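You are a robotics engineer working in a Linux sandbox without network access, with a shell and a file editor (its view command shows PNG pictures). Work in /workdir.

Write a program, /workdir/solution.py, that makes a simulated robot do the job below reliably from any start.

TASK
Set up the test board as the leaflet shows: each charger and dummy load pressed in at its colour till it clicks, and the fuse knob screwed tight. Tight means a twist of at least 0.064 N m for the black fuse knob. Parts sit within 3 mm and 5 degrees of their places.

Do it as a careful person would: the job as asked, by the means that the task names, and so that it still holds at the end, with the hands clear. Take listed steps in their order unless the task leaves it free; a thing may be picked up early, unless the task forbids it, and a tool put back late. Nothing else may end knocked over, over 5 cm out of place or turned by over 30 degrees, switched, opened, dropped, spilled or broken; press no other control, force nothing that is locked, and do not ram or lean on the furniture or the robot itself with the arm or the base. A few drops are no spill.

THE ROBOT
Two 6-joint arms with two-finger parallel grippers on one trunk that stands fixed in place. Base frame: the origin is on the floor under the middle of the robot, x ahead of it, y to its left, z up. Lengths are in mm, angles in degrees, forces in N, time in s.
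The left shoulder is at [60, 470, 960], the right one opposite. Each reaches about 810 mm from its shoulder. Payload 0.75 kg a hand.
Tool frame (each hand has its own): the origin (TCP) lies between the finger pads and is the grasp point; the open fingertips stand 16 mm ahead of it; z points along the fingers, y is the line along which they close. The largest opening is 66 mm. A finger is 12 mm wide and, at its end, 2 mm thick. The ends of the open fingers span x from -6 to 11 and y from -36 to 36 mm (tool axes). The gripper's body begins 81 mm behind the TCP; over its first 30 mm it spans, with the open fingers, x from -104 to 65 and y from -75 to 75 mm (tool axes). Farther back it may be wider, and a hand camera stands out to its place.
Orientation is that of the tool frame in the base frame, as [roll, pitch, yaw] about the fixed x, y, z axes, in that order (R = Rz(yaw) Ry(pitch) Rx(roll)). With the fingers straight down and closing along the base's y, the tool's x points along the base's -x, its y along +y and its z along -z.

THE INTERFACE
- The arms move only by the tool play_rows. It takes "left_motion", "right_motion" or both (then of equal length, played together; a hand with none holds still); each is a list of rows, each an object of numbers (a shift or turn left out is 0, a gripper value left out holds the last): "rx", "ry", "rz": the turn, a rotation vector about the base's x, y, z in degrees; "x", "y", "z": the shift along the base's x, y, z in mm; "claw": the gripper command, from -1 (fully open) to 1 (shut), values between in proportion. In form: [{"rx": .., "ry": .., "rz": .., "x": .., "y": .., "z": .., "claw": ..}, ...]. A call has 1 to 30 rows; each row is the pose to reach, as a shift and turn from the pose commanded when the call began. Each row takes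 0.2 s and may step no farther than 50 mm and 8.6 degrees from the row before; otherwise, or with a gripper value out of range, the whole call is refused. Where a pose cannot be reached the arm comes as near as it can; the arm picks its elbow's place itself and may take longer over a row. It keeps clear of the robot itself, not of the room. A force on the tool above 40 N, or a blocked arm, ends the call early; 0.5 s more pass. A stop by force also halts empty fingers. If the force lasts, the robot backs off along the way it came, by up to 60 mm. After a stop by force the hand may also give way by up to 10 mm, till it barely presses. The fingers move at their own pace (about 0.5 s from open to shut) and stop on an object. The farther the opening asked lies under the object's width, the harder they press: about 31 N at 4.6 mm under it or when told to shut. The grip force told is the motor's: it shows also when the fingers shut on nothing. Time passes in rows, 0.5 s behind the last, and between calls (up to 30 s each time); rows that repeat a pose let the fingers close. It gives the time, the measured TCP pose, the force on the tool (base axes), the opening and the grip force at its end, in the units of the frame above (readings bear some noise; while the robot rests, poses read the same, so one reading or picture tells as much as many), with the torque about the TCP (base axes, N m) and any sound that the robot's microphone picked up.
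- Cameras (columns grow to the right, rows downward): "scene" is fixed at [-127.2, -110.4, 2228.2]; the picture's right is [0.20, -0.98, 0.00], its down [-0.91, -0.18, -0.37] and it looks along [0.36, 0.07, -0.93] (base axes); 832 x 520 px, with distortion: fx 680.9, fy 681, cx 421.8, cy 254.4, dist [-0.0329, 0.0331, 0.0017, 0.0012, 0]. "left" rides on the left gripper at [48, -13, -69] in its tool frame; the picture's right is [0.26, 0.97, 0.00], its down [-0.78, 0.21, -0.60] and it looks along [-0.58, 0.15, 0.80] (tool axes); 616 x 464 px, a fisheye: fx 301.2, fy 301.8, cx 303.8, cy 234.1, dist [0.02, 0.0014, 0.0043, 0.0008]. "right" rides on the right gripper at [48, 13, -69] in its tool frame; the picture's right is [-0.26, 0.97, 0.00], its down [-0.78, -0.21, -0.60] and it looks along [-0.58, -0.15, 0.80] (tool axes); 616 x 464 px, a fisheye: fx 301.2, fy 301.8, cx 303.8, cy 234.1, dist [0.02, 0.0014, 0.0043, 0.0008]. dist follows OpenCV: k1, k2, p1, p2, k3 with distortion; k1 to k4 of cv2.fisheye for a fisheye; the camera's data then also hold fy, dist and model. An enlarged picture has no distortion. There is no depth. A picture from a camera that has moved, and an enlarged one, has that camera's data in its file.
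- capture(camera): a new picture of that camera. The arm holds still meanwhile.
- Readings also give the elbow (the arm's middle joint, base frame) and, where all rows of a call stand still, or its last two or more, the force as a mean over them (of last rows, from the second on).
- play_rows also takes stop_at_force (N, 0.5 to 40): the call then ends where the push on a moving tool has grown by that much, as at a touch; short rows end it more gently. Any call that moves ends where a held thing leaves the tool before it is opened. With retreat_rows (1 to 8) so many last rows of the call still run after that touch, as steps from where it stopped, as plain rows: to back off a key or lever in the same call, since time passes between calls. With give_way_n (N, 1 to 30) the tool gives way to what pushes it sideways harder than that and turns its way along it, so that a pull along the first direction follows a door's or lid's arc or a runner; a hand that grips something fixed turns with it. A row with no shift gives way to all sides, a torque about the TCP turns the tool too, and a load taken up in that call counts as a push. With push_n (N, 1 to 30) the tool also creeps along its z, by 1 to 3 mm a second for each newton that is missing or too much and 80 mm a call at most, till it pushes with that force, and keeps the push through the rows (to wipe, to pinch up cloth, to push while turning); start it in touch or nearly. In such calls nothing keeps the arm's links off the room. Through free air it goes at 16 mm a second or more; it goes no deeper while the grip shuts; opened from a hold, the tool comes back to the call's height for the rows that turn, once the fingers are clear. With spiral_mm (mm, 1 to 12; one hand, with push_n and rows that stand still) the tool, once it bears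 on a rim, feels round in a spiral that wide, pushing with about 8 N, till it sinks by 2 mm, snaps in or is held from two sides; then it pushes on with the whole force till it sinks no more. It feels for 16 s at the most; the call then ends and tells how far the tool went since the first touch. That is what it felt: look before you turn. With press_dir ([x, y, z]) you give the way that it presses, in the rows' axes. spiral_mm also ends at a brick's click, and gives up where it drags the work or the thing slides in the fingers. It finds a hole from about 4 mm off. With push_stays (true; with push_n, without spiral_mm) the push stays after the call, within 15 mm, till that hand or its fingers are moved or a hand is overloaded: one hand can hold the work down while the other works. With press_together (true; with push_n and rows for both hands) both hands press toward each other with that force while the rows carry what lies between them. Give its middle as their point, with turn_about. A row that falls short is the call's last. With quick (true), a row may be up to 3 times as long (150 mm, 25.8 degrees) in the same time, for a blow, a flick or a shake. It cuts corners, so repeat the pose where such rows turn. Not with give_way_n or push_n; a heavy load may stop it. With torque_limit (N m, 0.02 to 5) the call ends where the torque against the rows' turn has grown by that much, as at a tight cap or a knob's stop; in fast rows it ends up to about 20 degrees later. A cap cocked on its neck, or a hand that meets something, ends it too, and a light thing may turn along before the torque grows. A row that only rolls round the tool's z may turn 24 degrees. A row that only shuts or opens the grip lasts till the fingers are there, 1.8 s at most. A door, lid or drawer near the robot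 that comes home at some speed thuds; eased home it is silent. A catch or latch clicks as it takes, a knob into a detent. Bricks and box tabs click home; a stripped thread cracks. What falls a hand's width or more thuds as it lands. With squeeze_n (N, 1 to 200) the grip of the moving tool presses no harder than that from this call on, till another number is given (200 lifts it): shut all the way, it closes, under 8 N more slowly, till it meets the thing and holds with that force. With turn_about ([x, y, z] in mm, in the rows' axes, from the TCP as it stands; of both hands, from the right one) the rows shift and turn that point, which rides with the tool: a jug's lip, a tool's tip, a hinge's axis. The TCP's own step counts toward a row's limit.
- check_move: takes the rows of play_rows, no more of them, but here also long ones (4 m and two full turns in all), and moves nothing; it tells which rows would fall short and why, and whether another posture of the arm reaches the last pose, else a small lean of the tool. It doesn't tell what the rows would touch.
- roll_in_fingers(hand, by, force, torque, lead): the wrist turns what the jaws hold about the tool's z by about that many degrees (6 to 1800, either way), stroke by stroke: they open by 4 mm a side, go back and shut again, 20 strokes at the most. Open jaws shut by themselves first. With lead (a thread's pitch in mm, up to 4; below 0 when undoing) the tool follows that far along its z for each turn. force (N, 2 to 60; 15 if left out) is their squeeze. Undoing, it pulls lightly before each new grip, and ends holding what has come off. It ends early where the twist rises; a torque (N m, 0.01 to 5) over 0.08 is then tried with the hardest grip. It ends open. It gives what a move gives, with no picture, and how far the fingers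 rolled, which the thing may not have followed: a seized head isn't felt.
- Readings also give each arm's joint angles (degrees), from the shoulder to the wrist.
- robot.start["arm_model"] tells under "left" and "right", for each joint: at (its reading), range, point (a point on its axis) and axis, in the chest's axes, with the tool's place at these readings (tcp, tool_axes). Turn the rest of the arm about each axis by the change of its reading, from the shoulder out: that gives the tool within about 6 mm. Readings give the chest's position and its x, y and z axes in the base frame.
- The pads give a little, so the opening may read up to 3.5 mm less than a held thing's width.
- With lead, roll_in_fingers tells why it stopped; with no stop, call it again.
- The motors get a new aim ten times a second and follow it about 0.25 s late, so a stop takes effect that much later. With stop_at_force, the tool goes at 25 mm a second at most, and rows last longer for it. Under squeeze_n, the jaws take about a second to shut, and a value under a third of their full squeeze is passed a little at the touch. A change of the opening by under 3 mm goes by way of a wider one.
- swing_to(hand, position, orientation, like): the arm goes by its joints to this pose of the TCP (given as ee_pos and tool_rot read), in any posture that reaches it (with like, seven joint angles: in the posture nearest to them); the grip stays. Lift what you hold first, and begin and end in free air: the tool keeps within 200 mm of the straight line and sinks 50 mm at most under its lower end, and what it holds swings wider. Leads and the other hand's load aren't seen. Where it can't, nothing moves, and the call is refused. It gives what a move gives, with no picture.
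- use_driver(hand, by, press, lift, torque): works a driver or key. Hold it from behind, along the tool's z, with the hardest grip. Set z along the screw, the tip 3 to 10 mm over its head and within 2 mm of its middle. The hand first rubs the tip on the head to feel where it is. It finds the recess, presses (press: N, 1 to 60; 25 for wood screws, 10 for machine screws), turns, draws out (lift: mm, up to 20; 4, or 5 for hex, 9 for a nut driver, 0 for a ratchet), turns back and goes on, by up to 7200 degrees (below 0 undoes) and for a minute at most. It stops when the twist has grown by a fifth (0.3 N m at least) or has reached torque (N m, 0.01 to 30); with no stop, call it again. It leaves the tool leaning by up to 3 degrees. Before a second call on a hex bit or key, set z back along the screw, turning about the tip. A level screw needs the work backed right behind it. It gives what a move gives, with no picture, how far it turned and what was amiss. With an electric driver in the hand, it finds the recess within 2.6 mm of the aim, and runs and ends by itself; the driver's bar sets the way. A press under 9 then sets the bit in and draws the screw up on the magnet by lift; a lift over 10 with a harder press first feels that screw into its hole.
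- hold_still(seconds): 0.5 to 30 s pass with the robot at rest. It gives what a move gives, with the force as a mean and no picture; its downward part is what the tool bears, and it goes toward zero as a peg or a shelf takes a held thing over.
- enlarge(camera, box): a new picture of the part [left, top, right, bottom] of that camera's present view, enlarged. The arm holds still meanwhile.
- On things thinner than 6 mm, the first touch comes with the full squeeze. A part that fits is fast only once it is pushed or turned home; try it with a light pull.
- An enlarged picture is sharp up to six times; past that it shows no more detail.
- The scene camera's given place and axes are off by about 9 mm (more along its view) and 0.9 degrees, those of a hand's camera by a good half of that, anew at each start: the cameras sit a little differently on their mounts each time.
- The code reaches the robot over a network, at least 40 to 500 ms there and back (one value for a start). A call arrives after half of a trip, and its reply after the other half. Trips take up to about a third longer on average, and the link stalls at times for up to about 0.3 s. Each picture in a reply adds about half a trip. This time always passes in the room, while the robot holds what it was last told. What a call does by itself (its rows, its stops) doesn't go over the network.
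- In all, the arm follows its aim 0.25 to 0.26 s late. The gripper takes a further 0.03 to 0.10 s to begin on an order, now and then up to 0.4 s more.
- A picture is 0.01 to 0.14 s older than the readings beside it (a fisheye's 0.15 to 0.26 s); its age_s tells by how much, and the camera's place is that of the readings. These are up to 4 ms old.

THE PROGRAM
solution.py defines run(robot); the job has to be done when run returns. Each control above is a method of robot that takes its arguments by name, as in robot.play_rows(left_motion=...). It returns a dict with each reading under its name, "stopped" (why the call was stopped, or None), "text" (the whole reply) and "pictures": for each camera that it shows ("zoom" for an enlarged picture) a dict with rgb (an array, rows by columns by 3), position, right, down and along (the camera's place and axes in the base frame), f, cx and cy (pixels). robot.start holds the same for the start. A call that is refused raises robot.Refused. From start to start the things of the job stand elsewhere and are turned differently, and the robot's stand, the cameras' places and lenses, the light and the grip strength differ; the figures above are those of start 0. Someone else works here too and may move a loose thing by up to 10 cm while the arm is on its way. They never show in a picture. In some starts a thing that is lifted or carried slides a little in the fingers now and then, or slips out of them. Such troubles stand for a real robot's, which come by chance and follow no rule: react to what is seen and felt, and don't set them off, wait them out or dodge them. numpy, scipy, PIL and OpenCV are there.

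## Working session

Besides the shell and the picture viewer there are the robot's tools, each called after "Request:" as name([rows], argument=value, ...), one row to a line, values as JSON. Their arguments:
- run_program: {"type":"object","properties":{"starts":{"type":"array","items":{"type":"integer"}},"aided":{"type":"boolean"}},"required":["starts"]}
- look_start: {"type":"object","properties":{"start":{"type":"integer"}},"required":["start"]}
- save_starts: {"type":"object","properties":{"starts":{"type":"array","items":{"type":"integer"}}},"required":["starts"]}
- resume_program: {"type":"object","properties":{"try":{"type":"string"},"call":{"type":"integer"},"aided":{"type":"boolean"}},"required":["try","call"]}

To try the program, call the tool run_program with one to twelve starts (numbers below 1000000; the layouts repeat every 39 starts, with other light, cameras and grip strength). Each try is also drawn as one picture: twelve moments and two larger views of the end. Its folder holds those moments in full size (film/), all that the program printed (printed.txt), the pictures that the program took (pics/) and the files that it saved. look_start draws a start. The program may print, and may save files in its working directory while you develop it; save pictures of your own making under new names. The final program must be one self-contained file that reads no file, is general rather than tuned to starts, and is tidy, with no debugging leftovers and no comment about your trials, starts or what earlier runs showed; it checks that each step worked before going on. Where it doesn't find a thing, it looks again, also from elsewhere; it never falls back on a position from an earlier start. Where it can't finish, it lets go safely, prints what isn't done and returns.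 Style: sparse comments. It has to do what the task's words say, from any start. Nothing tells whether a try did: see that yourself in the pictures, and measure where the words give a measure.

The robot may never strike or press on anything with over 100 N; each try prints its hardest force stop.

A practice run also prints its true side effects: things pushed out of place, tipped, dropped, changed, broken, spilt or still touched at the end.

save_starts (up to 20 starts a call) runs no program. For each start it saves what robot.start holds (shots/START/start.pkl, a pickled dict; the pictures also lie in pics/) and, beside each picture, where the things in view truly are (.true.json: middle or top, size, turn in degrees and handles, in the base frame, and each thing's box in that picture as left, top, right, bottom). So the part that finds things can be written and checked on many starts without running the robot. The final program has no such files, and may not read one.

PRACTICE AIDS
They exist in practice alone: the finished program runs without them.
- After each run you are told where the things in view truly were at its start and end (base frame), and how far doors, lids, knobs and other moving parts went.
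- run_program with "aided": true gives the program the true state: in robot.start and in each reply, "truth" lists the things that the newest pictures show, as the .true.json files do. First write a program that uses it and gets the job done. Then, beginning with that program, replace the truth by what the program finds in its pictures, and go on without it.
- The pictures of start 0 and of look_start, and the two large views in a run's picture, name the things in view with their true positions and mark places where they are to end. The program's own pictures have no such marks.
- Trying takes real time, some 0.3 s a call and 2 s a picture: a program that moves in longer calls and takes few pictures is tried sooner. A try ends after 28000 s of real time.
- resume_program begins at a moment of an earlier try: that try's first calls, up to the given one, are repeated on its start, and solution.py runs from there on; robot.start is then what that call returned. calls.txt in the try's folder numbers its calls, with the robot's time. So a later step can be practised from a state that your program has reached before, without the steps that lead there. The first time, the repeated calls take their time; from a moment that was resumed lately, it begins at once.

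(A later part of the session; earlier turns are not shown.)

Request:
run_program(starts=[263,268,242,260,270,271,272,273], aided=true)

```text
start 263: the program ran to its end; ended at 919 s after 547 calls; force stops 0; side effects: none; picture: runs/048_start263/film.png
truly, at the start (base frame, mm): test board middle [503.0, 35.0, 772.0], turned -136.0 degrees; red charger middle [510.0, 266.0, 788.0], turned -90.0 degrees; red dummy load middle [416.0, -310.0, 792.0], turned -109.0 degrees; white charger middle [423.0, 423.0, 762.0], turned -30.0 degrees; white dummy load middle [563.0, -288.0, 792.0], turned -109.0 degrees; blue charger middle [607.0, 417.0, 762.0], turned -10.0 degrees; blue dummy load middle [438.0, -246.0, 792.0], turned -109.0 degrees; yellow charger middle [499.0, 420.0, 762.0], turned -98.0 degrees; yellow dummy load middle [479.0, -331.0, 792.0], turned -109.0 degrees; green charger middle [444.0, 266.0, 788.0], turned -90.0 degrees; green dummy load middle [501.0, -267.0, 792.0], turned -109.0 degrees; black fuse knob middle [542.0, -352.0, 775.0], turned -109.0 degrees; charger block middle [510.0, 300.0, 763.0], turned -90.0 degrees; load block middle [490.0, -299.0, 763.0], turned -109.0 degrees; free end of the full spare tape roll middle [324.0, 690.0, 984.0], turned to 0.0 degrees (shut -10.0, open 178.0); packing tape roll middle [618.0, 521.0, 774.0], turned -86.0 degrees
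truly, at the end (base frame, mm): test board middle [387.0, 4.0, 772.0], turned -151.0 degrees; red charger middle [523.0, 68.0, 808.0], turned -151.0 degrees; red dummy load middle [523.0, 68.0, 855.0], turned -151.0 degrees; white charger middle [471.0, 39.0, 807.0], turned 29.0 degrees; white dummy load middle [471.0, 39.0, 855.0], turned -151.0 degrees; blue charger middle [418.0, 10.0, 808.0], turned -151.0 degrees; blue dummy load middle [418.0, 10.0, 855.0], turned -151.0 degrees; yellow charger middle [366.0, -19.0, 807.0], turned -151.0 degrees; yellow dummy load middle [366.0, -19.0, 855.0], turned -151.0 degrees; green charger middle [313.0, -48.0, 807.0], turned -151.0 degrees; green dummy load middle [313.0, -48.0, 855.0], turned -151.0 degrees; black fuse knob middle [258.0, -78.0, 795.0], turned -76.0 degrees; free end of the full spare tape roll middle [324.0, 690.0, 984.0], turned to 0.0 degrees (shut -10.0, open 178.0); full spare tape roll middle [310.0, 750.0, 984.0], turned -90.0 degrees; twelve volt two amp adapter box lid middle [100.0, 764.0, 1008.0], turned to -0.0 degrees (shut 0.0, open 170.0); twelve volt two amp adapter box middle [100.0, 760.0, 984.0], turned -87.0 degrees
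truly, parts that move: free end of the full spare tape roll turns from -10 (shut) to 178 (open) degrees: 0 at the start, 0 to 0 on the way, 0 at the end; twelve volt two amp adapter box lid turns from 0 (shut) to 170 (open) degrees: -0 at the start, -0 to -0 on the way, -0 at the end; flat adapter box lid turns from 0 (shut) to 170 (open) degrees: -0 at the start, -0 to -0 on the way, -0 at the end; long box lid turns from 0 (shut) to 170 (open) degrees: -0 at the start, -0 to -0 on the way, -0 at the end; small flat box lid turns from 0 (shut) to 170 (open) degrees: -0 at the start, -0 to -0 on the way, -0 at the end; gashed adapter box lid turns from 0 (shut) to 170 (open) degrees: -0 at the start, -0 to -0 on the way, -0 at the end
Trying again: the green charger did not find its hole
Trying again: the yellow load did not go home
The board is set up.

start 268: the program ran to its end; ended at 1231 s after 690 calls; force stops 0; side effects: none; picture: runs/048_start268/film.png
truly, at the start (base frame, mm): test board middle [503.0, -28.0, 772.0], turned 173.0 degrees; red charger middle [588.0, 182.0, 762.0], turned -58.0 degrees; red dummy load middle [511.0, -365.0, 792.0], turned -59.0 degrees; white charger middle [493.0, 358.0, 788.0], turned -95.0 degrees; white dummy load middle [590.0, -239.0, 792.0], turned -59.0 degrees; blue charger middle [712.0, 159.0, 762.0], turned -141.0 degrees; blue dummy load middle [476.0, -307.0, 792.0], turned -59.0 degrees; yellow charger middle [558.0, 352.0, 788.0], turned -95.0 degrees; yellow dummy load middle [568.0, -331.0, 792.0], turned -59.0 degrees; green charger middle [480.0, 182.0, 762.0], turned 137.0 degrees; green dummy load middle [533.0, -273.0, 792.0], turned -59.0 degrees; black fuse knob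 middle [624.0, -297.0, 775.0], turned -59.0 degrees; load block middle [550.0, -302.0, 763.0], turned -59.0 degrees; charger block middle [556.0, 318.0, 763.0], turned -95.0 degrees
truly, at the end (base frame, mm): test board middle [445.0, 7.0, 772.0], turned 166.0 degrees; red charger middle [588.0, -40.0, 808.0], turned 166.0 degrees; red dummy load middle [588.0, -40.0, 855.0], turned -14.0 degrees; white charger middle [530.0, -25.0, 807.0], turned -14.0 degrees; white dummy load middle [530.0, -25.0, 855.0], turned -14.0 degrees; blue charger middle [472.0, -10.0, 808.0], turned -14.0 degrees; blue dummy load middle [472.0, -10.0, 855.0], turned -13.0 degrees; yellow charger middle [413.0, 5.0, 807.0], turned -14.0 degrees; yellow dummy load middle [413.0, 5.0, 855.0], turned -14.0 degrees; green charger middle [355.0, 19.0, 808.0], turned -14.0 degrees; green dummy load middle [355.0, 19.0, 855.0], turned -13.0 degrees; black fuse knob middle [294.0, 35.0, 795.0], turned -88.0 degrees; free end of the full spare tape roll middle [374.0, 690.0, 984.0], turned to 0.0 degrees (shut -10.0, open 178.0); twelve volt two amp adapter box lid middle [150.0, 764.0, 1008.0], turned to -0.0 degrees (shut 0.0, open 170.0); twelve volt two amp adapter box middle [150.0, 760.0, 984.0], turned -87.0 degrees; full spare tape roll middle [360.0, 750.0, 984.0], turned -90.0 degrees
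truly, parts that move: free end of the full spare tape roll turns from -10 (shut) to 178 (open) degrees: 0 at the start, 0 to 0 on the way, 0 at the end; twelve volt two amp adapter box lid turns from 0 (shut) to 170 (open) degrees: -0 at the start, -0 to -0 on the way, -0 at the end; flat adapter box lid turns from 0 (shut) to 170 (open) degrees: -0 at the start, -0 to -0 on the way, -0 at the end; gashed adapter box lid turns from 0 (shut) to 170 (open) degrees: -0 at the start, -0 to -0 on the way, -0 at the end; long box lid turns from 0 (shut) to 170 (open) degrees: -0 at the start, -0 to -0 on the way, -0 at the end; small flat box lid turns from 0 (shut) to 170 (open) degrees: -0 at the start, -0 to -0 on the way, -0 at the end; free end of the packing tape roll turns from -10 (shut) to 178 (open) degrees: 0 at the start, 0 to 0 on the way, 0 at the end
Trying again: the fingers did not get down around the red charger
Trying again: the fingers did not get down around the red charger
Trying again: the fingers did not get down around the red charger
Trying again: the fingers did not get down around the red charger
Trying again: the fingers did not get down around the red charger
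Trying again: the fingers did not get down around the red charger
Trying again: the fingers did not get down around the red charger
Trying again: the fingers did not get down around the red charger
Trying again: the knob did not get tight
The board is set up.

start 242: the program ran to its end; ended at 1111 s after 622 calls; force stops 0; side effects: none; picture: runs/048_start242/film.png
truly, at the start (base frame, mm): test board middle [414.0, 79.0, 772.0], turned -28.0 degrees; red charger middle [459.0, 267.0, 762.0], turned 154.0 degrees; red dummy load middle [341.0, -231.0, 792.0], turned -94.0 degrees; white charger middle [394.0, 434.0, 788.0], turned -90.0 degrees; white dummy load middle [477.0, -172.0, 792.0], turned -94.0 degrees; blue charger middle [601.0, 363.0, 762.0], turned 23.0 degrees; blue dummy load middle [345.0, -163.0, 792.0], turned -94.0 degrees; yellow charger middle [374.0, 541.0, 762.0], turned 42.0 degrees; yellow dummy load middle [407.0, -236.0, 792.0], turned -94.0 degrees; green charger middle [394.0, 366.0, 788.0], turned -90.0 degrees; green dummy load middle [411.0, -168.0, 792.0], turned -94.0 degrees; black fuse knob middle [586.0, -128.0, 769.0], turned 18.0 degrees; load block middle [409.0, -202.0, 763.0], turned -94.0 degrees; charger block middle [460.0, 400.0, 763.0], turned -90.0 degrees
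truly, at the end (base frame, mm): test board middle [386.0, 56.0, 772.0], turned 28.0 degrees; red charger middle [249.0, -4.0, 807.0], turned -152.0 degrees; red dummy load middle [249.0, -4.0, 855.0], turned -153.0 degrees; white charger middle [302.0, 24.0, 808.0], turned 28.0 degrees; white dummy load middle [302.0, 24.0, 855.0], turned -152.0 degrees; blue charger middle [355.0, 51.0, 807.0], turned 28.0 degrees; blue dummy load middle [355.0, 51.0, 855.0], turned 28.0 degrees; yellow charger middle [408.0, 79.0, 808.0], turned -152.0 degrees; yellow dummy load middle [408.0, 79.0, 855.0], turned 28.0 degrees; green charger middle [462.0, 107.0, 808.0], turned -152.0 degrees; green dummy load middle [462.0, 107.0, 855.0], turned -152.0 degrees; black fuse knob middle [517.0, 136.0, 795.0], turned -129.0 degrees; charger block middle [460.0, 400.0, 763.0], turned -90.0 degrees
truly, parts that move: free end of the full spare tape roll turns from -10 (shut) to 178 (open) degrees: 0 at the start, 0 to 0 on the way, 0 at the end; gashed adapter box lid turns from 0 (shut) to 170 (open) degrees: -0 at the start, -0 to -0 on the way, -0 at the end; flat adapter box lid turns from 0 (shut) to 170 (open) degrees: -0 at the start, -0 to -0 on the way, -0 at the end; long box lid turns from 0 (shut) to 170 (open) degrees: -0 at the start, -0 to -0 on the way, -0 at the end; small flat box lid turns from 0 (shut) to 170 (open) degrees: -0 at the start, -0 to -0 on the way, -0 at the end; free end of the packing tape roll turns from -10 (shut) to 178 (open) degrees: 0 at the start, 0 to 0 on the way, 0 at the end
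Trying again: the green load did not find its hole
The board is set up.

start 260: the program ran to its end; ended at 1054 s after 591 calls; force stops 0; side effects: none; picture: runs/048_start260/film.png
truly, at the start (base frame, mm): test board middle [595.0, 68.0, 772.0], turned 50.0 degrees; red charger middle [610.0, 316.0, 788.0], turned -90.0 degrees; red dummy load middle [503.0, -282.0, 792.0], turned -112.0 degrees; white charger middle [455.0, 385.0, 762.0], turned -87.0 degrees; white dummy load middle [651.0, -269.0, 792.0], turned -112.0 degrees; blue charger middle [763.0, 301.0, 762.0], turned 2.0 degrees; blue dummy load middle [528.0, -219.0, 792.0], turned -112.0 degrees; yellow charger middle [541.0, 461.0, 762.0], turned 57.0 degrees; yellow dummy load middle [564.0, -307.0, 792.0], turned -112.0 degrees; green charger middle [544.0, 316.0, 788.0], turned -90.0 degrees; green dummy load middle [589.0, -244.0, 792.0], turned -112.0 degrees; black fuse knob middle [748.0, -274.0, 769.0], turned -156.0 degrees; load block middle [577.0, -276.0, 763.0], turned -112.0 degrees; charger block middle [610.0, 350.0, 763.0], turned -90.0 degrees
truly, at the end (base frame, mm): test board middle [405.0, -188.0, 772.0], turned 71.0 degrees; red charger middle [348.0, -327.0, 807.0], turned -109.0 degrees; red dummy load middle [348.0, -327.0, 855.0], turned -108.0 degrees; white charger middle [367.0, -270.0, 808.0], turned -109.0 degrees; white dummy load middle [367.0, -271.0, 855.0], turned -109.0 degrees; blue charger middle [386.0, -213.0, 808.0], turned 71.0 degrees; blue dummy load middle [386.0, -213.0, 855.0], turned -108.0 degrees; yellow charger middle [405.0, -157.0, 807.0], turned -109.0 degrees; yellow dummy load middle [405.0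, -157.0, 855.0], turned -108.0 degrees; green charger middle [425.0, -100.0, 808.0], turned -109.0 degrees; green dummy load middle [425.0, -100.0, 855.0], turned -109.0 degrees; black fuse knob middle [445.0, -40.0, 795.0], turned 78.0 degrees; twelve volt two amp adapter box lid middle [200.0, 814.0, 1008.0], turned to -0.0 degrees (shut 0.0, open 170.0); twelve volt two amp adapter box middle [200.0, 810.0, 984.0], turned -87.0 degrees; free end of the full spare tape roll middle [424.0, 740.0, 984.0], turned to 0.0 degrees (shut -10.0, open 178.0); full spare tape roll middle [410.0, 800.0, 984.0], turned -90.0 degrees
truly, parts that move: free end of the full spare tape roll turns from -10 (shut) to 178 (open) degrees: 0 at the start, 0 to 0 on the way, 0 at the end; twelve volt two amp adapter box lid turns from 0 (shut) to 170 (open) degrees: -0 at the start, -0 to -0 on the way, -0 at the end; small flat box lid turns from 0 (shut) to 170 (open) degrees: -0 at the start, -0 to -0 on the way, -0 at the end; flat adapter box lid turns from 0 (shut) to 170 (open) degrees: -0 at the start, -0 to -0 on the way, -0 at the end; long box lid turns from 0 (shut) to 170 (open) degrees: -0 at the start, -0 to -0 on the way, -0 at the end
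Trying again: the fingers did not close on the white charger
The board is set up.

start 270: the program ran to its end; ended at 1006 s after 554 calls; force stops 0; side effects: none; picture: runs/048_start270/film.png
truly, at the start (base frame, mm): test board middle [464.0, -50.0, 772.0], turned 148.0 degrees; red charger middle [496.0, 172.0, 762.0], turned -148.0 degrees; red dummy load middle [413.0, -380.0, 792.0], turned -94.0 degrees; white charger middle [426.0, 342.0, 788.0], turned -89.0 degrees; white dummy load middle [549.0, -321.0, 792.0], turned -94.0 degrees; blue charger middle [608.0, 149.0, 762.0], turned -53.0 degrees; blue dummy load middle [417.0, -312.0, 792.0], turned -94.0 degrees; yellow charger middle [492.0, 343.0, 788.0], turned -89.0 degrees; yellow dummy load middle [478.0, -384.0, 792.0], turned -94.0 degrees; green charger middle [416.0, 152.0, 762.0], turned -36.0 degrees; green dummy load middle [483.0, -316.0, 792.0], turned -94.0 degrees; black fuse knob middle [630.0, -242.0, 768.0], turned 104.0 degrees; load block middle [481.0, -350.0, 763.0], turned -94.0 degrees; charger block middle [492.0, 309.0, 763.0], turned -89.0 degrees
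truly, at the end (base frame, mm): test board middle [399.0, -6.0, 772.0], turned 146.0 degrees; red charger middle [518.0, -98.0, 807.0], turned 146.0 degrees; red dummy load middle [518.0, -98.0, 855.0], turned -34.0 degrees; white charger middle [469.0, -65.0, 807.0], turned -34.0 degrees; white dummy load middle [469.0, -65.0, 855.0], turned -33.0 degrees; blue charger middle [419.0, -32.0, 807.0], turned -34.0 degrees; blue dummy load middle [419.0, -32.0, 855.0], turned -34.0 degrees; yellow charger middle [369.0, 2.0, 808.0], turned -34.0 degrees; yellow dummy load middle [369.0, 2.0, 855.0], turned -34.0 degrees; green charger middle [319.0, 36.0, 808.0], turned -34.0 degrees; green dummy load middle [319.0, 36.0, 855.0], turned -33.0 degrees; black fuse knob middle [267.0, 71.0, 795.0], turned 114.0 degrees; free end of the full spare tape roll middle [324.0, 690.0, 984.0], turned to 0.0 degrees (shut -10.0, open 178.0); full spare tape roll middle [310.0, 750.0, 984.0], turned -90.0 degrees; twelve volt two amp adapter box lid middle [100.0, 764.0, 1008.0], turned to -0.0 degrees (shut 0.0, open 170.0); twelve volt two amp adapter box middle [100.0, 760.0, 984.0], turned -87.0 degrees
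truly, parts that move: free end of the full spare tape roll turns from -10 (shut) to 178 (open) degrees: 0 at the start, 0 to 0 on the way, 0 at the end; twelve volt two amp adapter box lid turns from 0 (shut) to 170 (open) degrees: -0 at the start, -0 to -0 on the way, -0 at the end; gashed adapter box lid turns from 0 (shut) to 170 (open) degrees: -0 at the start, -0 to -0 on the way, -0 at the end; flat adapter box lid turns from 0 (shut) to 170 (open) degrees: -0 at the start, -0 to -0 on the way, -0 at the end; long box lid turns from 0 (shut) to 170 (open) degrees: -0 at the start, -0 to -0 on the way, -0 at the end; small flat box lid turns from 0 (shut) to 170 (open) degrees: -0 at the start, -0 to -0 on the way, -0 at the end
Trying again: the green charger did not find its hole
Trying again: the green charger did not find its hole
Trying again: the yellow charger did not find its hole
The board is set up.

start 271: the program ran to its end; ended at 1088 s after 582 calls; force stops 0; side effects: none; picture: runs/048_start271/film.png
truly, at the start (base frame, mm): test board middle [461.0, 92.0, 772.0], turned 164.0 degrees; red charger middle [485.0, 287.0, 788.0], turned -104.0 degrees; red dummy load middle [424.0, -348.0, 792.0], turned -58.0 degrees; white charger middle [437.0, 369.0, 788.0], turned -104.0 degrees; white dummy load middle [500.0, -220.0, 792.0], turned -58.0 degrees; blue charger middle [549.0, 271.0, 788.0], turned -104.0 degrees; blue dummy load middle [388.0, -290.0, 792.0], turned -58.0 degrees; yellow charger middle [433.0, 451.0, 762.0], turned -28.0 degrees; yellow dummy load middle [480.0, -313.0, 792.0], turned -58.0 degrees; green charger middle [421.0, 303.0, 788.0], turned -104.0 degrees; green dummy load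 middle [444.0, -255.0, 792.0], turned -58.0 degrees; black fuse knob middle [640.0, -178.0, 769.0], turned -14.0 degrees; load block middle [462.0, -284.0, 763.0], turned -58.0 degrees; charger block middle [493.0, 320.0, 763.0], turned -104.0 degrees
truly, at the end (base frame, mm): test board middle [430.0, -24.0, 772.0], turned -160.0 degrees; red charger middle [574.0, 17.0, 808.0], turned -160.0 degrees; red dummy load middle [574.0, 17.0, 855.0], turned 20.0 degrees; white charger middle [518.0, -3.0, 808.0], turned 20.0 degrees; white dummy load middle [518.0, -3.0, 855.0], turned -161.0 degrees; blue charger middle [462.0, -23.0, 808.0], turned -160.0 degrees; blue dummy load middle [462.0, -23.0, 855.0], turned 20.0 degrees; yellow charger middle [405.0, -44.0, 807.0], turned 20.0 degrees; yellow dummy load middle [405.0, -44.0, 855.0], turned 20.0 degrees; green charger middle [349.0, -64.0, 808.0], turned 20.0 degrees; green dummy load middle [349.0, -64.0, 855.0], turned 21.0 degrees; black fuse knob middle [290.0, -86.0, 795.0], turned -11.0 degrees; full spare tape roll middle [310.0, 800.0, 984.0], turned -90.0 degrees; twelve volt two amp adapter box lid middle [100.0, 814.0, 1008.0], turned to -0.0 degrees (shut 0.0, open 170.0); twelve volt two amp adapter box middle [100.0, 810.0, 984.0], turned -87.0 degrees; load block middle [462.0, -284.0, 763.0], turned -58.0 degrees
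truly, parts that move: free end of the full spare tape roll turns from -10 (shut) to 178 (open) degrees: 0 at the start, 0 to 0 on the way, 0 at the end; twelve volt two amp adapter box lid turns from 0 (shut) to 170 (open) degrees: -0 at the start, -0 to -0 on the way, -0 at the end; small flat box lid turns from 0 (shut) to 170 (open) degrees: -0 at the start, -0 to -0 on the way, -0 at the end; long box lid turns from 0 (shut) to 170 (open) degrees: -0 at the start, -0 to -0 on the way, -0 at the end; gashed adapter box lid turns from 0 (shut) to 170 (open) degrees: -0 at the start, -0 to -0 on the way, -0 at the end; flat adapter box lid turns from 0 (shut) to 170 (open) degrees: -0 at the start, -0 to -0 on the way, -0 at the end
Trying again: the blue charger did not find its hole
The board is set up.

start 272: the program ran to its end; ended at 1099 s after 626 calls; force stops 0; side effects: none; picture: runs/048_start272/film.png
truly, at the start (base frame, mm): test board middle [502.0, 77.0, 772.0], turned 159.0 degrees; red charger middle [560.0, 266.0, 788.0], turned -90.0 degrees; red dummy load middle [507.0, -383.0, 792.0], turned -55.0 degrees; white charger middle [494.0, 424.0, 762.0], turned 22.0 degrees; white dummy load middle [577.0, -252.0, 792.0], turned -55.0 degrees; blue charger middle [716.0, 309.0, 762.0], turned 60.0 degrees; blue dummy load middle [469.0, -327.0, 792.0], turned -55.0 degrees; yellow charger middle [570.0, 398.0, 762.0], turned -104.0 degrees; yellow dummy load middle [562.0, -345.0, 792.0], turned -55.0 degrees; green charger middle [494.0, 266.0, 788.0], turned -90.0 degrees; green dummy load middle [523.0, -289.0, 792.0], turned -55.0 degrees; black fuse knob middle [710.0, -252.0, 763.0], turned 53.0 degrees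; charger block middle [560.0, 300.0, 763.0], turned -90.0 degrees; load block middle [542.0, -317.0, 763.0], turned -55.0 degrees
truly, at the end (base frame, mm): test board middle [422.0, 103.0, 772.0], turned 159.0 degrees; red charger middle [558.0, 40.0, 807.0], turned -21.0 degrees; red dummy load middle [558.0, 40.0, 855.0], turned -21.0 degrees; white charger middle [502.0, 61.0, 808.0], turned -21.0 degrees; white dummy load middle [502.0, 61.0, 855.0], turned -22.0 degrees; blue charger middle [446.0, 83.0, 808.0], turned -21.0 degrees; blue dummy load middle [446.0, 83.0, 855.0], turned -21.0 degrees; yellow charger middle [390.0, 105.0, 808.0], turned -21.0 degrees; yellow dummy load middle [390.0, 105.0, 855.0], turned -21.0 degrees; green charger middle [335.0, 126.0, 808.0], turned -21.0 degrees; green dummy load middle [335.0, 126.0, 855.0], turned -21.0 degrees; black fuse knob middle [276.0, 149.0, 795.0], turned 157.0 degrees
truly, parts that move: free end of the full spare tape roll turns from -10 (shut) to 178 (open) degrees: 0 at the start, 0 to 0 on the way, 0 at the end; twelve volt two amp adapter box lid turns from 0 (shut) to 170 (open) degrees: -0 at the start, -0 to -0 on the way, -0 at the end; flat adapter box lid turns from 0 (shut) to 170 (open) degrees: -0 at the start, -0 to -0 on the way, -0 at the end; long box lid turns from 0 (shut) to 170 (open) degrees: -0 at the start, -0 to -0 on the way, -0 at the end; small flat box lid turns from 0 (shut) to 170 (open) degrees: -0 at the start, -0 to -0 on the way, -0 at the end; gashed adapter box lid turns from 0 (shut) to 170 (open) degrees: -0 at the start, -0 to -0 on the way, -0 at the end; free end of the packing tape roll turns from -10 (shut) to 178 (open) degrees: 0 at the start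, 0 to 0 on the way, 0 at the end
Trying again: the blue load did not go home
Trying again: the black knob has slipped out
The board is set up.

start 273: the program ran to its end; ended at 1071 s after 564 calls; force stops 0; side effects: none; picture: runs/048_start273/film.png
truly, at the start (base frame, mm): test board middle [406.0, 100.0, 772.0], turned -117.0 degrees; red charger middle [460.0, 366.0, 788.0], turned -90.0 degrees; red dummy load middle [387.0, -234.0, 792.0], turned -101.0 degrees; white charger middle [356.0, 508.0, 762.0], turned 87.0 degrees; white dummy load middle [529.0, -191.0, 792.0], turned -101.0 degrees; blue charger middle [622.0, 448.0, 762.0], turned 88.0 degrees; blue dummy load middle [399.0, -167.0, 792.0], turned -101.0 degrees; yellow charger middle [462.0, 521.0, 762.0], turned 148.0 degrees; yellow dummy load middle [452.0, -246.0, 792.0], turned -101.0 degrees; green charger middle [394.0, 366.0, 788.0], turned -90.0 degrees; green dummy load middle [464.0, -179.0, 792.0], turned -101.0 degrees; black fuse knob middle [517.0, -258.0, 775.0], turned -101.0 degrees; charger block middle [460.0, 400.0, 763.0], turned -90.0 degrees; packing tape roll middle [535.0, 604.0, 774.0], turned -77.0 degrees; free end of the packing tape roll middle [503.0, 657.0, 774.0], turned to 0.0 degrees (shut -10.0, open 178.0); full spare tape roll middle [260.0, 850.0, 984.0], turned -90.0 degrees
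truly, at the end (base frame, mm): test board middle [258.0, 48.0, 772.0], turned -92.0 degrees; red charger middle [273.0, 197.0, 808.0], turned -92.0 degrees; red dummy load middle [273.0, 198.0, 855.0], turned -91.0 degrees; white charger middle [271.0, 138.0, 808.0], turned -92.0 degrees; white dummy load middle [271.0, 138.0, 855.0], turned -92.0 degrees; blue charger middle [269.0, 77.0, 808.0], turned 88.0 degrees; blue dummy load middle [269.0, 77.0, 855.0], turned -92.0 degrees; yellow charger middle [268.0, 18.0, 808.0], turned -92.0 degrees; yellow dummy load middle [268.0, 18.0, 855.0], turned -91.0 degrees; green charger middle [266.0, -42.0, 808.0], turned -92.0 degrees; green dummy load middle [266.0, -42.0, 855.0], turned -91.0 degrees; black fuse knob middle [264.0, -106.0, 795.0], turned -49.0 degrees; charger block middle [460.0, 400.0, 763.0], turned -90.0 degrees
truly, parts that move: free end of the packing tape roll turns from -10 (shut) to 178 (open) degrees: 0 at the start, 0 to 0 on the way, 0 at the end; free end of the full spare tape roll turns from -10 (shut) to 178 (open) degrees: 0 at the start, 0 to 0 on the way, 0 at the end; gashed adapter box lid turns from 0 (shut) to 170 (open) degrees: -0 at the start, -0 to -0 on the way, -0 at the end; flat adapter box lid turns from 0 (shut) to 170 (open) degrees: -0 at the start, -0 to -0 on the way, -0 at the end; small flat box lid turns from 0 (shut) to 170 (open) degrees: -0 at the start, -0 to -0 on the way, -0 at the end; long box lid turns from 0 (shut) to 170 (open) degrees: -0 at the start, -0 to -0 on the way, -0 at the end
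Trying again: the yellow load did not go home
The board is set up.
```

```bash
cd /workdir; ls; ls runs | tail -20; grep "TRUTH\|SQUEEZE\|SOUND\|firm\|stroke" runs/048_start263/trace.txt | cut -c1-220 | head -100
```

```text
__pycache__
dev
pics
runs
shots
solution.py
start0
v
046_start231
046_start232
046_start245
046_start248
047_start238
047_start242
047_start249
047_start250
047_start255
047_start260
047_start263
047_start268
048_start242
048_start260
048_start263
048_start268
048_start270
048_start271
048_start272
048_start273
127 SOUND ['heard: snap']
127 TRUTH click red_charger [617.0, 133.0, 808.0] yaw -136.00 tilt 0 [776.0, 839.0] {}
129 firm [ -0.37 -0.94 -19.5 ] [-0.38 -0.04 -0.22] [ 6.1 -3.6 30.7]
129 TRUTH firm red_charger [617.0, 133.0, 807.0] yaw -136.00 tilt 0 [776.0, 839.0] {}
135 TRUTH free red_charger [617.0, 133.0, 808.0] yaw -136.00 tilt 0 [776.0, 839.0] {}
211 SOUND ['heard: snap']
211 TRUTH click green_charger [477.0, -26.0, 808.0] yaw -145.00 tilt 1 [776.0, 839.0] {}
213 firm [ -0.31 0. -19.38] [-0.12 -0.07 -0.58] [-3.7 4.1 29.9]
213 TRUTH firm green_charger [477.0, -26.0, 808.0] yaw -145.00 tilt 1 [776.0, 839.0] {}
218 TRUTH free green_charger [477.0, -26.0, 808.0] yaw -144.00 tilt 0 [776.0, 839.0] {}
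334 SOUND ['heard: snap']
334 TRUTH click white_charger [471.0, 38.0, 808.0] yaw 29.00 tilt 2 [776.0, 840.0] {}
336 firm [ -0.55 0.92 -19.6 ] [ 0.52 0.13 -0.26] [-4.3 5. 28.5]
336 TRUTH firm white_charger [471.0, 39.0, 808.0] yaw 29.00 tilt 1 [776.0, 839.0] {}
341 TRUTH free white_charger [471.0, 39.0, 808.0] yaw 29.00 tilt 0 [776.0, 839.0] {}
405 SOUND ['heard: snap']
405 TRUTH click blue_charger [418.0, 10.0, 808.0] yaw -151.00 tilt 0 [776.0, 839.0] {}
407 firm [ 0.15 0.38 -19.12] [-0.17 -0.04 -0.01] [ 1. -1.7 28.6]
407 TRUTH firm blue_charger [418.0, 10.0, 807.0] yaw -151.00 tilt 0 [776.0, 839.0] {}
412 TRUTH free blue_charger [418.0, 10.0, 808.0] yaw -151.00 tilt 0 [776.0, 839.0] {}
487 SOUND ['heard: snap']
487 TRUTH click yellow_charger [366.0, -19.0, 808.0] yaw -151.00 tilt 0 [776.0, 839.0] {}
489 firm [ 0.53 0.33 -19.67] [0.85 0.08 0.42] [ 2.3 -0.4 28.8]
489 TRUTH firm yellow_charger [366.0, -19.0, 807.0] yaw -151.00 tilt 0 [776.0, 839.0] {}
495 TRUTH free yellow_charger [366.0, -19.0, 808.0] yaw -151.00 tilt 0 [776.0, 839.0] {}
545 SOUND ['heard: snap']
545 TRUTH click yellow_dummy_load [366.0, -19.0, 855.0] yaw -151.00 tilt 0 [833.0, 877.0] {}
547 firm [ 0.42 -0.04 -7.5 ] [-0.19 0.67 0.06] [-4.9 -7.9 21.4]
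547 TRUTH firm yellow_dummy_load [366.0, -19.0, 855.0] yaw -151.00 tilt 0 [833.0, 877.0] {}
552 TRUTH free yellow_dummy_load [366.0, -19.0, 855.0] yaw -151.00 tilt 0 [833.0, 877.0] {}
579 SOUND ['heard: snap']
579 TRUTH click green_dummy_load [313.0, -48.0, 855.0] yaw -151.00 tilt 1 [833.0, 877.0] {}
581 firm [-0.27 -0.04 -6.61] [-0.46 0.37 -0.11] [-1.4 -0.3 22.5]
581 TRUTH firm green_dummy_load [313.0, -48.0, 855.0] yaw -151.00 tilt 0 [833.0, 877.0] {}
586 TRUTH free green_dummy_load [313.0, -48.0, 855.0] yaw -151.00 tilt 0 [833.0, 877.0] {}
611 SOUND ['heard: snap']
612 TRUTH click blue_dummy_load [418.0, 10.0, 855.0] yaw -151.00 tilt 1 [833.0, 877.0] {}
614 firm [-0.73 0.52 -6.6 ] [ 0.26 -0.2 -0.33] [ 6.4 10.2 26.9]
614 TRUTH firm blue_dummy_load [418.0, 10.0, 855.0] yaw -151.00 tilt 0 [833.0, 877.0] {}
620 TRUTH free blue_dummy_load [418.0, 10.0, 855.0] yaw -151.00 tilt 0 [833.0, 877.0] {}
644 SOUND ['heard: snap']
644 TRUTH click white_dummy_load [471.0, 39.0, 855.0] yaw -151.00 tilt 0 [833.0, 877.0] {}
646 firm [ 0.29 0.49 -7.18] [ 0.15 -0.24 -0.3 ] [-3.4 -7. 19.9]
646 TRUTH firm white_dummy_load [471.0, 39.0, 855.0] yaw -151.00 tilt 0 [833.0, 877.0] {}
651 TRUTH free white_dummy_load [471.0, 39.0, 855.0] yaw -151.00 tilt 0 [833.0, 877.0] {}
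680 SOUND ['heard: snap']
681 TRUTH click red_dummy_load [523.0, 68.0, 855.0] yaw -152.00 tilt 1 [833.0, 877.0] {}
683 firm [-0.27 -0.22 -6.58] [ 0.28 -0.07 -0.57] [-12.3 -16.4 23.5]
683 TRUTH firm red_dummy_load [523.0, 68.0, 855.0] yaw -151.00 tilt 0 [833.0, 877.0] {}
689 TRUTH free red_dummy_load [523.0, 68.0, 855.0] yaw -151.00 tilt 0 [833.0, 877.0] {}
722 TRUTH click black_fuse_knob [258.0, -78.0, 799.0] yaw -18.00 tilt 0 [780.0, 817.0] {}
727 TRUTH free black_fuse_knob [258.0, -78.0, 799.0] yaw -17.00 tilt 0 [780.0, 817.0] {}
742 stroke 84 24.90 0.15 0.70 [-0.08 0.18 -0.46]
742 TRUTH stroke black_fuse_knob [258.0, -78.0, 799.0] yaw -101.00 tilt 0 [780.0, 817.0] {}
746 stroke 168 25.00 0.17 0.80 [-1.48 0.61 -0.65]
746 TRUTH stroke black_fuse_knob [258.0, -78.0, 798.0] yaw 176.00 tilt 0 [780.0, 817.0] {}
751 stroke 252 25.00 0.15 0.58 [-0.39 -0.11 -0.36]
751 TRUTH stroke black_fuse_knob [258.0, -78.0, 798.0] yaw 93.00 tilt 0 [779.0, 816.0] {}
756 stroke 336 25.00 0.09 0.61 [-1.38 0.71 -0.45]
756 TRUTH stroke black_fuse_knob [258.0, -78.0, 797.0] yaw 10.00 tilt 0 [779.0, 816.0] {}
761 stroke 420 24.90 0.10 0.27 [-0.97 0.5 -0.46]
761 TRUTH stroke black_fuse_knob [258.0, -78.0, 797.0] yaw -74.00 tilt 0 [778.0, 815.0] {}
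766 stroke 504 24.90 0.04 0.00 [-1.28 0.5 -0.56]
766 TRUTH stroke black_fuse_knob [258.0, -78.0, 796.0] yaw -158.00 tilt 0 [778.0, 815.0] {}
770 stroke 588 24.90 0.18 0.51 [-0.77 0.39 -0.66]
770 TRUTH stroke black_fuse_knob [258.0, -78.0, 796.0] yaw 119.00 tilt 0 [777.0, 814.0] {}
776 stroke 672 24.90 0.06 0.32 [-2.28 0.54 -0.94]
776 TRUTH stroke black_fuse_knob [258.0, -78.0, 795.0] yaw 35.00 tilt 0 [777.0, 814.0] {}
780 stroke 702 24.80 0.04 0.21 [-1.29 0.22 -0.64]
780 TRUTH stroke black_fuse_knob [258.0, -78.0, 795.0] yaw 6.00 tilt 0 [777.0, 814.0] {}
784 stroke 732 24.80 0.09 0.43 [-1.09 0.32 -0.54]
784 TRUTH stroke black_fuse_knob [258.0, -78.0, 795.0] yaw -24.00 tilt 0 [776.0, 814.0] {}
788 stroke 762 24.90 0.10 0.13 [-1.39 0.21 -0.45]
788 TRUTH stroke black_fuse_knob [258.0, -78.0, 795.0] yaw -53.00 tilt 0 [776.0, 813.0] {}
792 stroke 792 24.90 0.24 0.95 [-1.19 0.21 -0.14]
792 TRUTH stroke black_fuse_knob [258.0, -78.0, 795.0] yaw -76.00 tilt 0 [776.0, 813.0] {}
796 stroke 822 25.10 0.23 0.59 [-1. -0.09 -0.05]
796 TRUTH stroke black_fuse_knob [258.0, -78.0, 795.0] yaw -76.00 tilt 0 [776.0, 813.0] {}
800 stroke 852 25.10 0.19 0.61 [0.22 0.47 0.33]
800 TRUTH stroke black_fuse_knob [258.0, -78.0, 795.0] yaw -76.00 tilt 0 [776.0, 813.0] {}
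803 SQUEEZE 16
816 stroke 751 25.20 0.38 1.15 [0.44 0.85 0.73]
816 TRUTH stroke black_fuse_knob [258.0, -78.0, 795.0] yaw -76.00 tilt 0 [776.0, 813.0] {}
820 stroke 781 25.20 0.36 0.84 [-0.58 0.48 0.55]
820 TRUTH stroke black_fuse_knob [258.0, -78.0, 795.0] yaw -76.00 tilt 0 [776.0, 813.0] {}
823 stroke 811 25.20 0.29 0.77 [0.54 0.74 0.72]
823 TRUTH stroke black_fuse_knob [258.0, -78.0, 795.0] yaw -76.00 tilt 0 [776.0, 813.0] {}
828 stroke 841 25.30 0.29 0.86 [-0.37 0.77 0.84]
828 TRUTH stroke black_fuse_knob [258.0, -78.0, 795.0] yaw -76.00 tilt 0 [776.0, 813.0] {}
831 SQUEEZE 20
843 stroke 751 24.70 0.27 0.81 [0.61 0.54 0.64]
843 TRUTH stroke black_fuse_knob [258.0, -78.0, 795.0] yaw -76.00 tilt 0 [776.0, 813.0] {}
846 stroke 781 24.70 0.31 0.72 [0.71 0.54 0.84]
846 TRUTH stroke black_fuse_knob [258.0, -78.0, 795.0] yaw -76.00 tilt 0 [776.0, 813.0] {}
850 stroke 811 24.70 0.31 0.71 [1.62 0.62 1.03]
850 TRUTH stroke black_fuse_knob [258.0, -78.0, 795.0] yaw -76.00 tilt 0 [776.0, 813.0] {}
854 stroke 841 24.70 0.32 1.15 [1.83 0.71 1.12]
854 TRUTH stroke black_fuse_knob [258.0, -79.0, 795.0] yaw -76.00 tilt 0 [776.0, 813.0] {}
858 SQUEEZE 25
870 stroke 751 24.70 0.39 0.50 [-0.17 0.41 0.74]
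```

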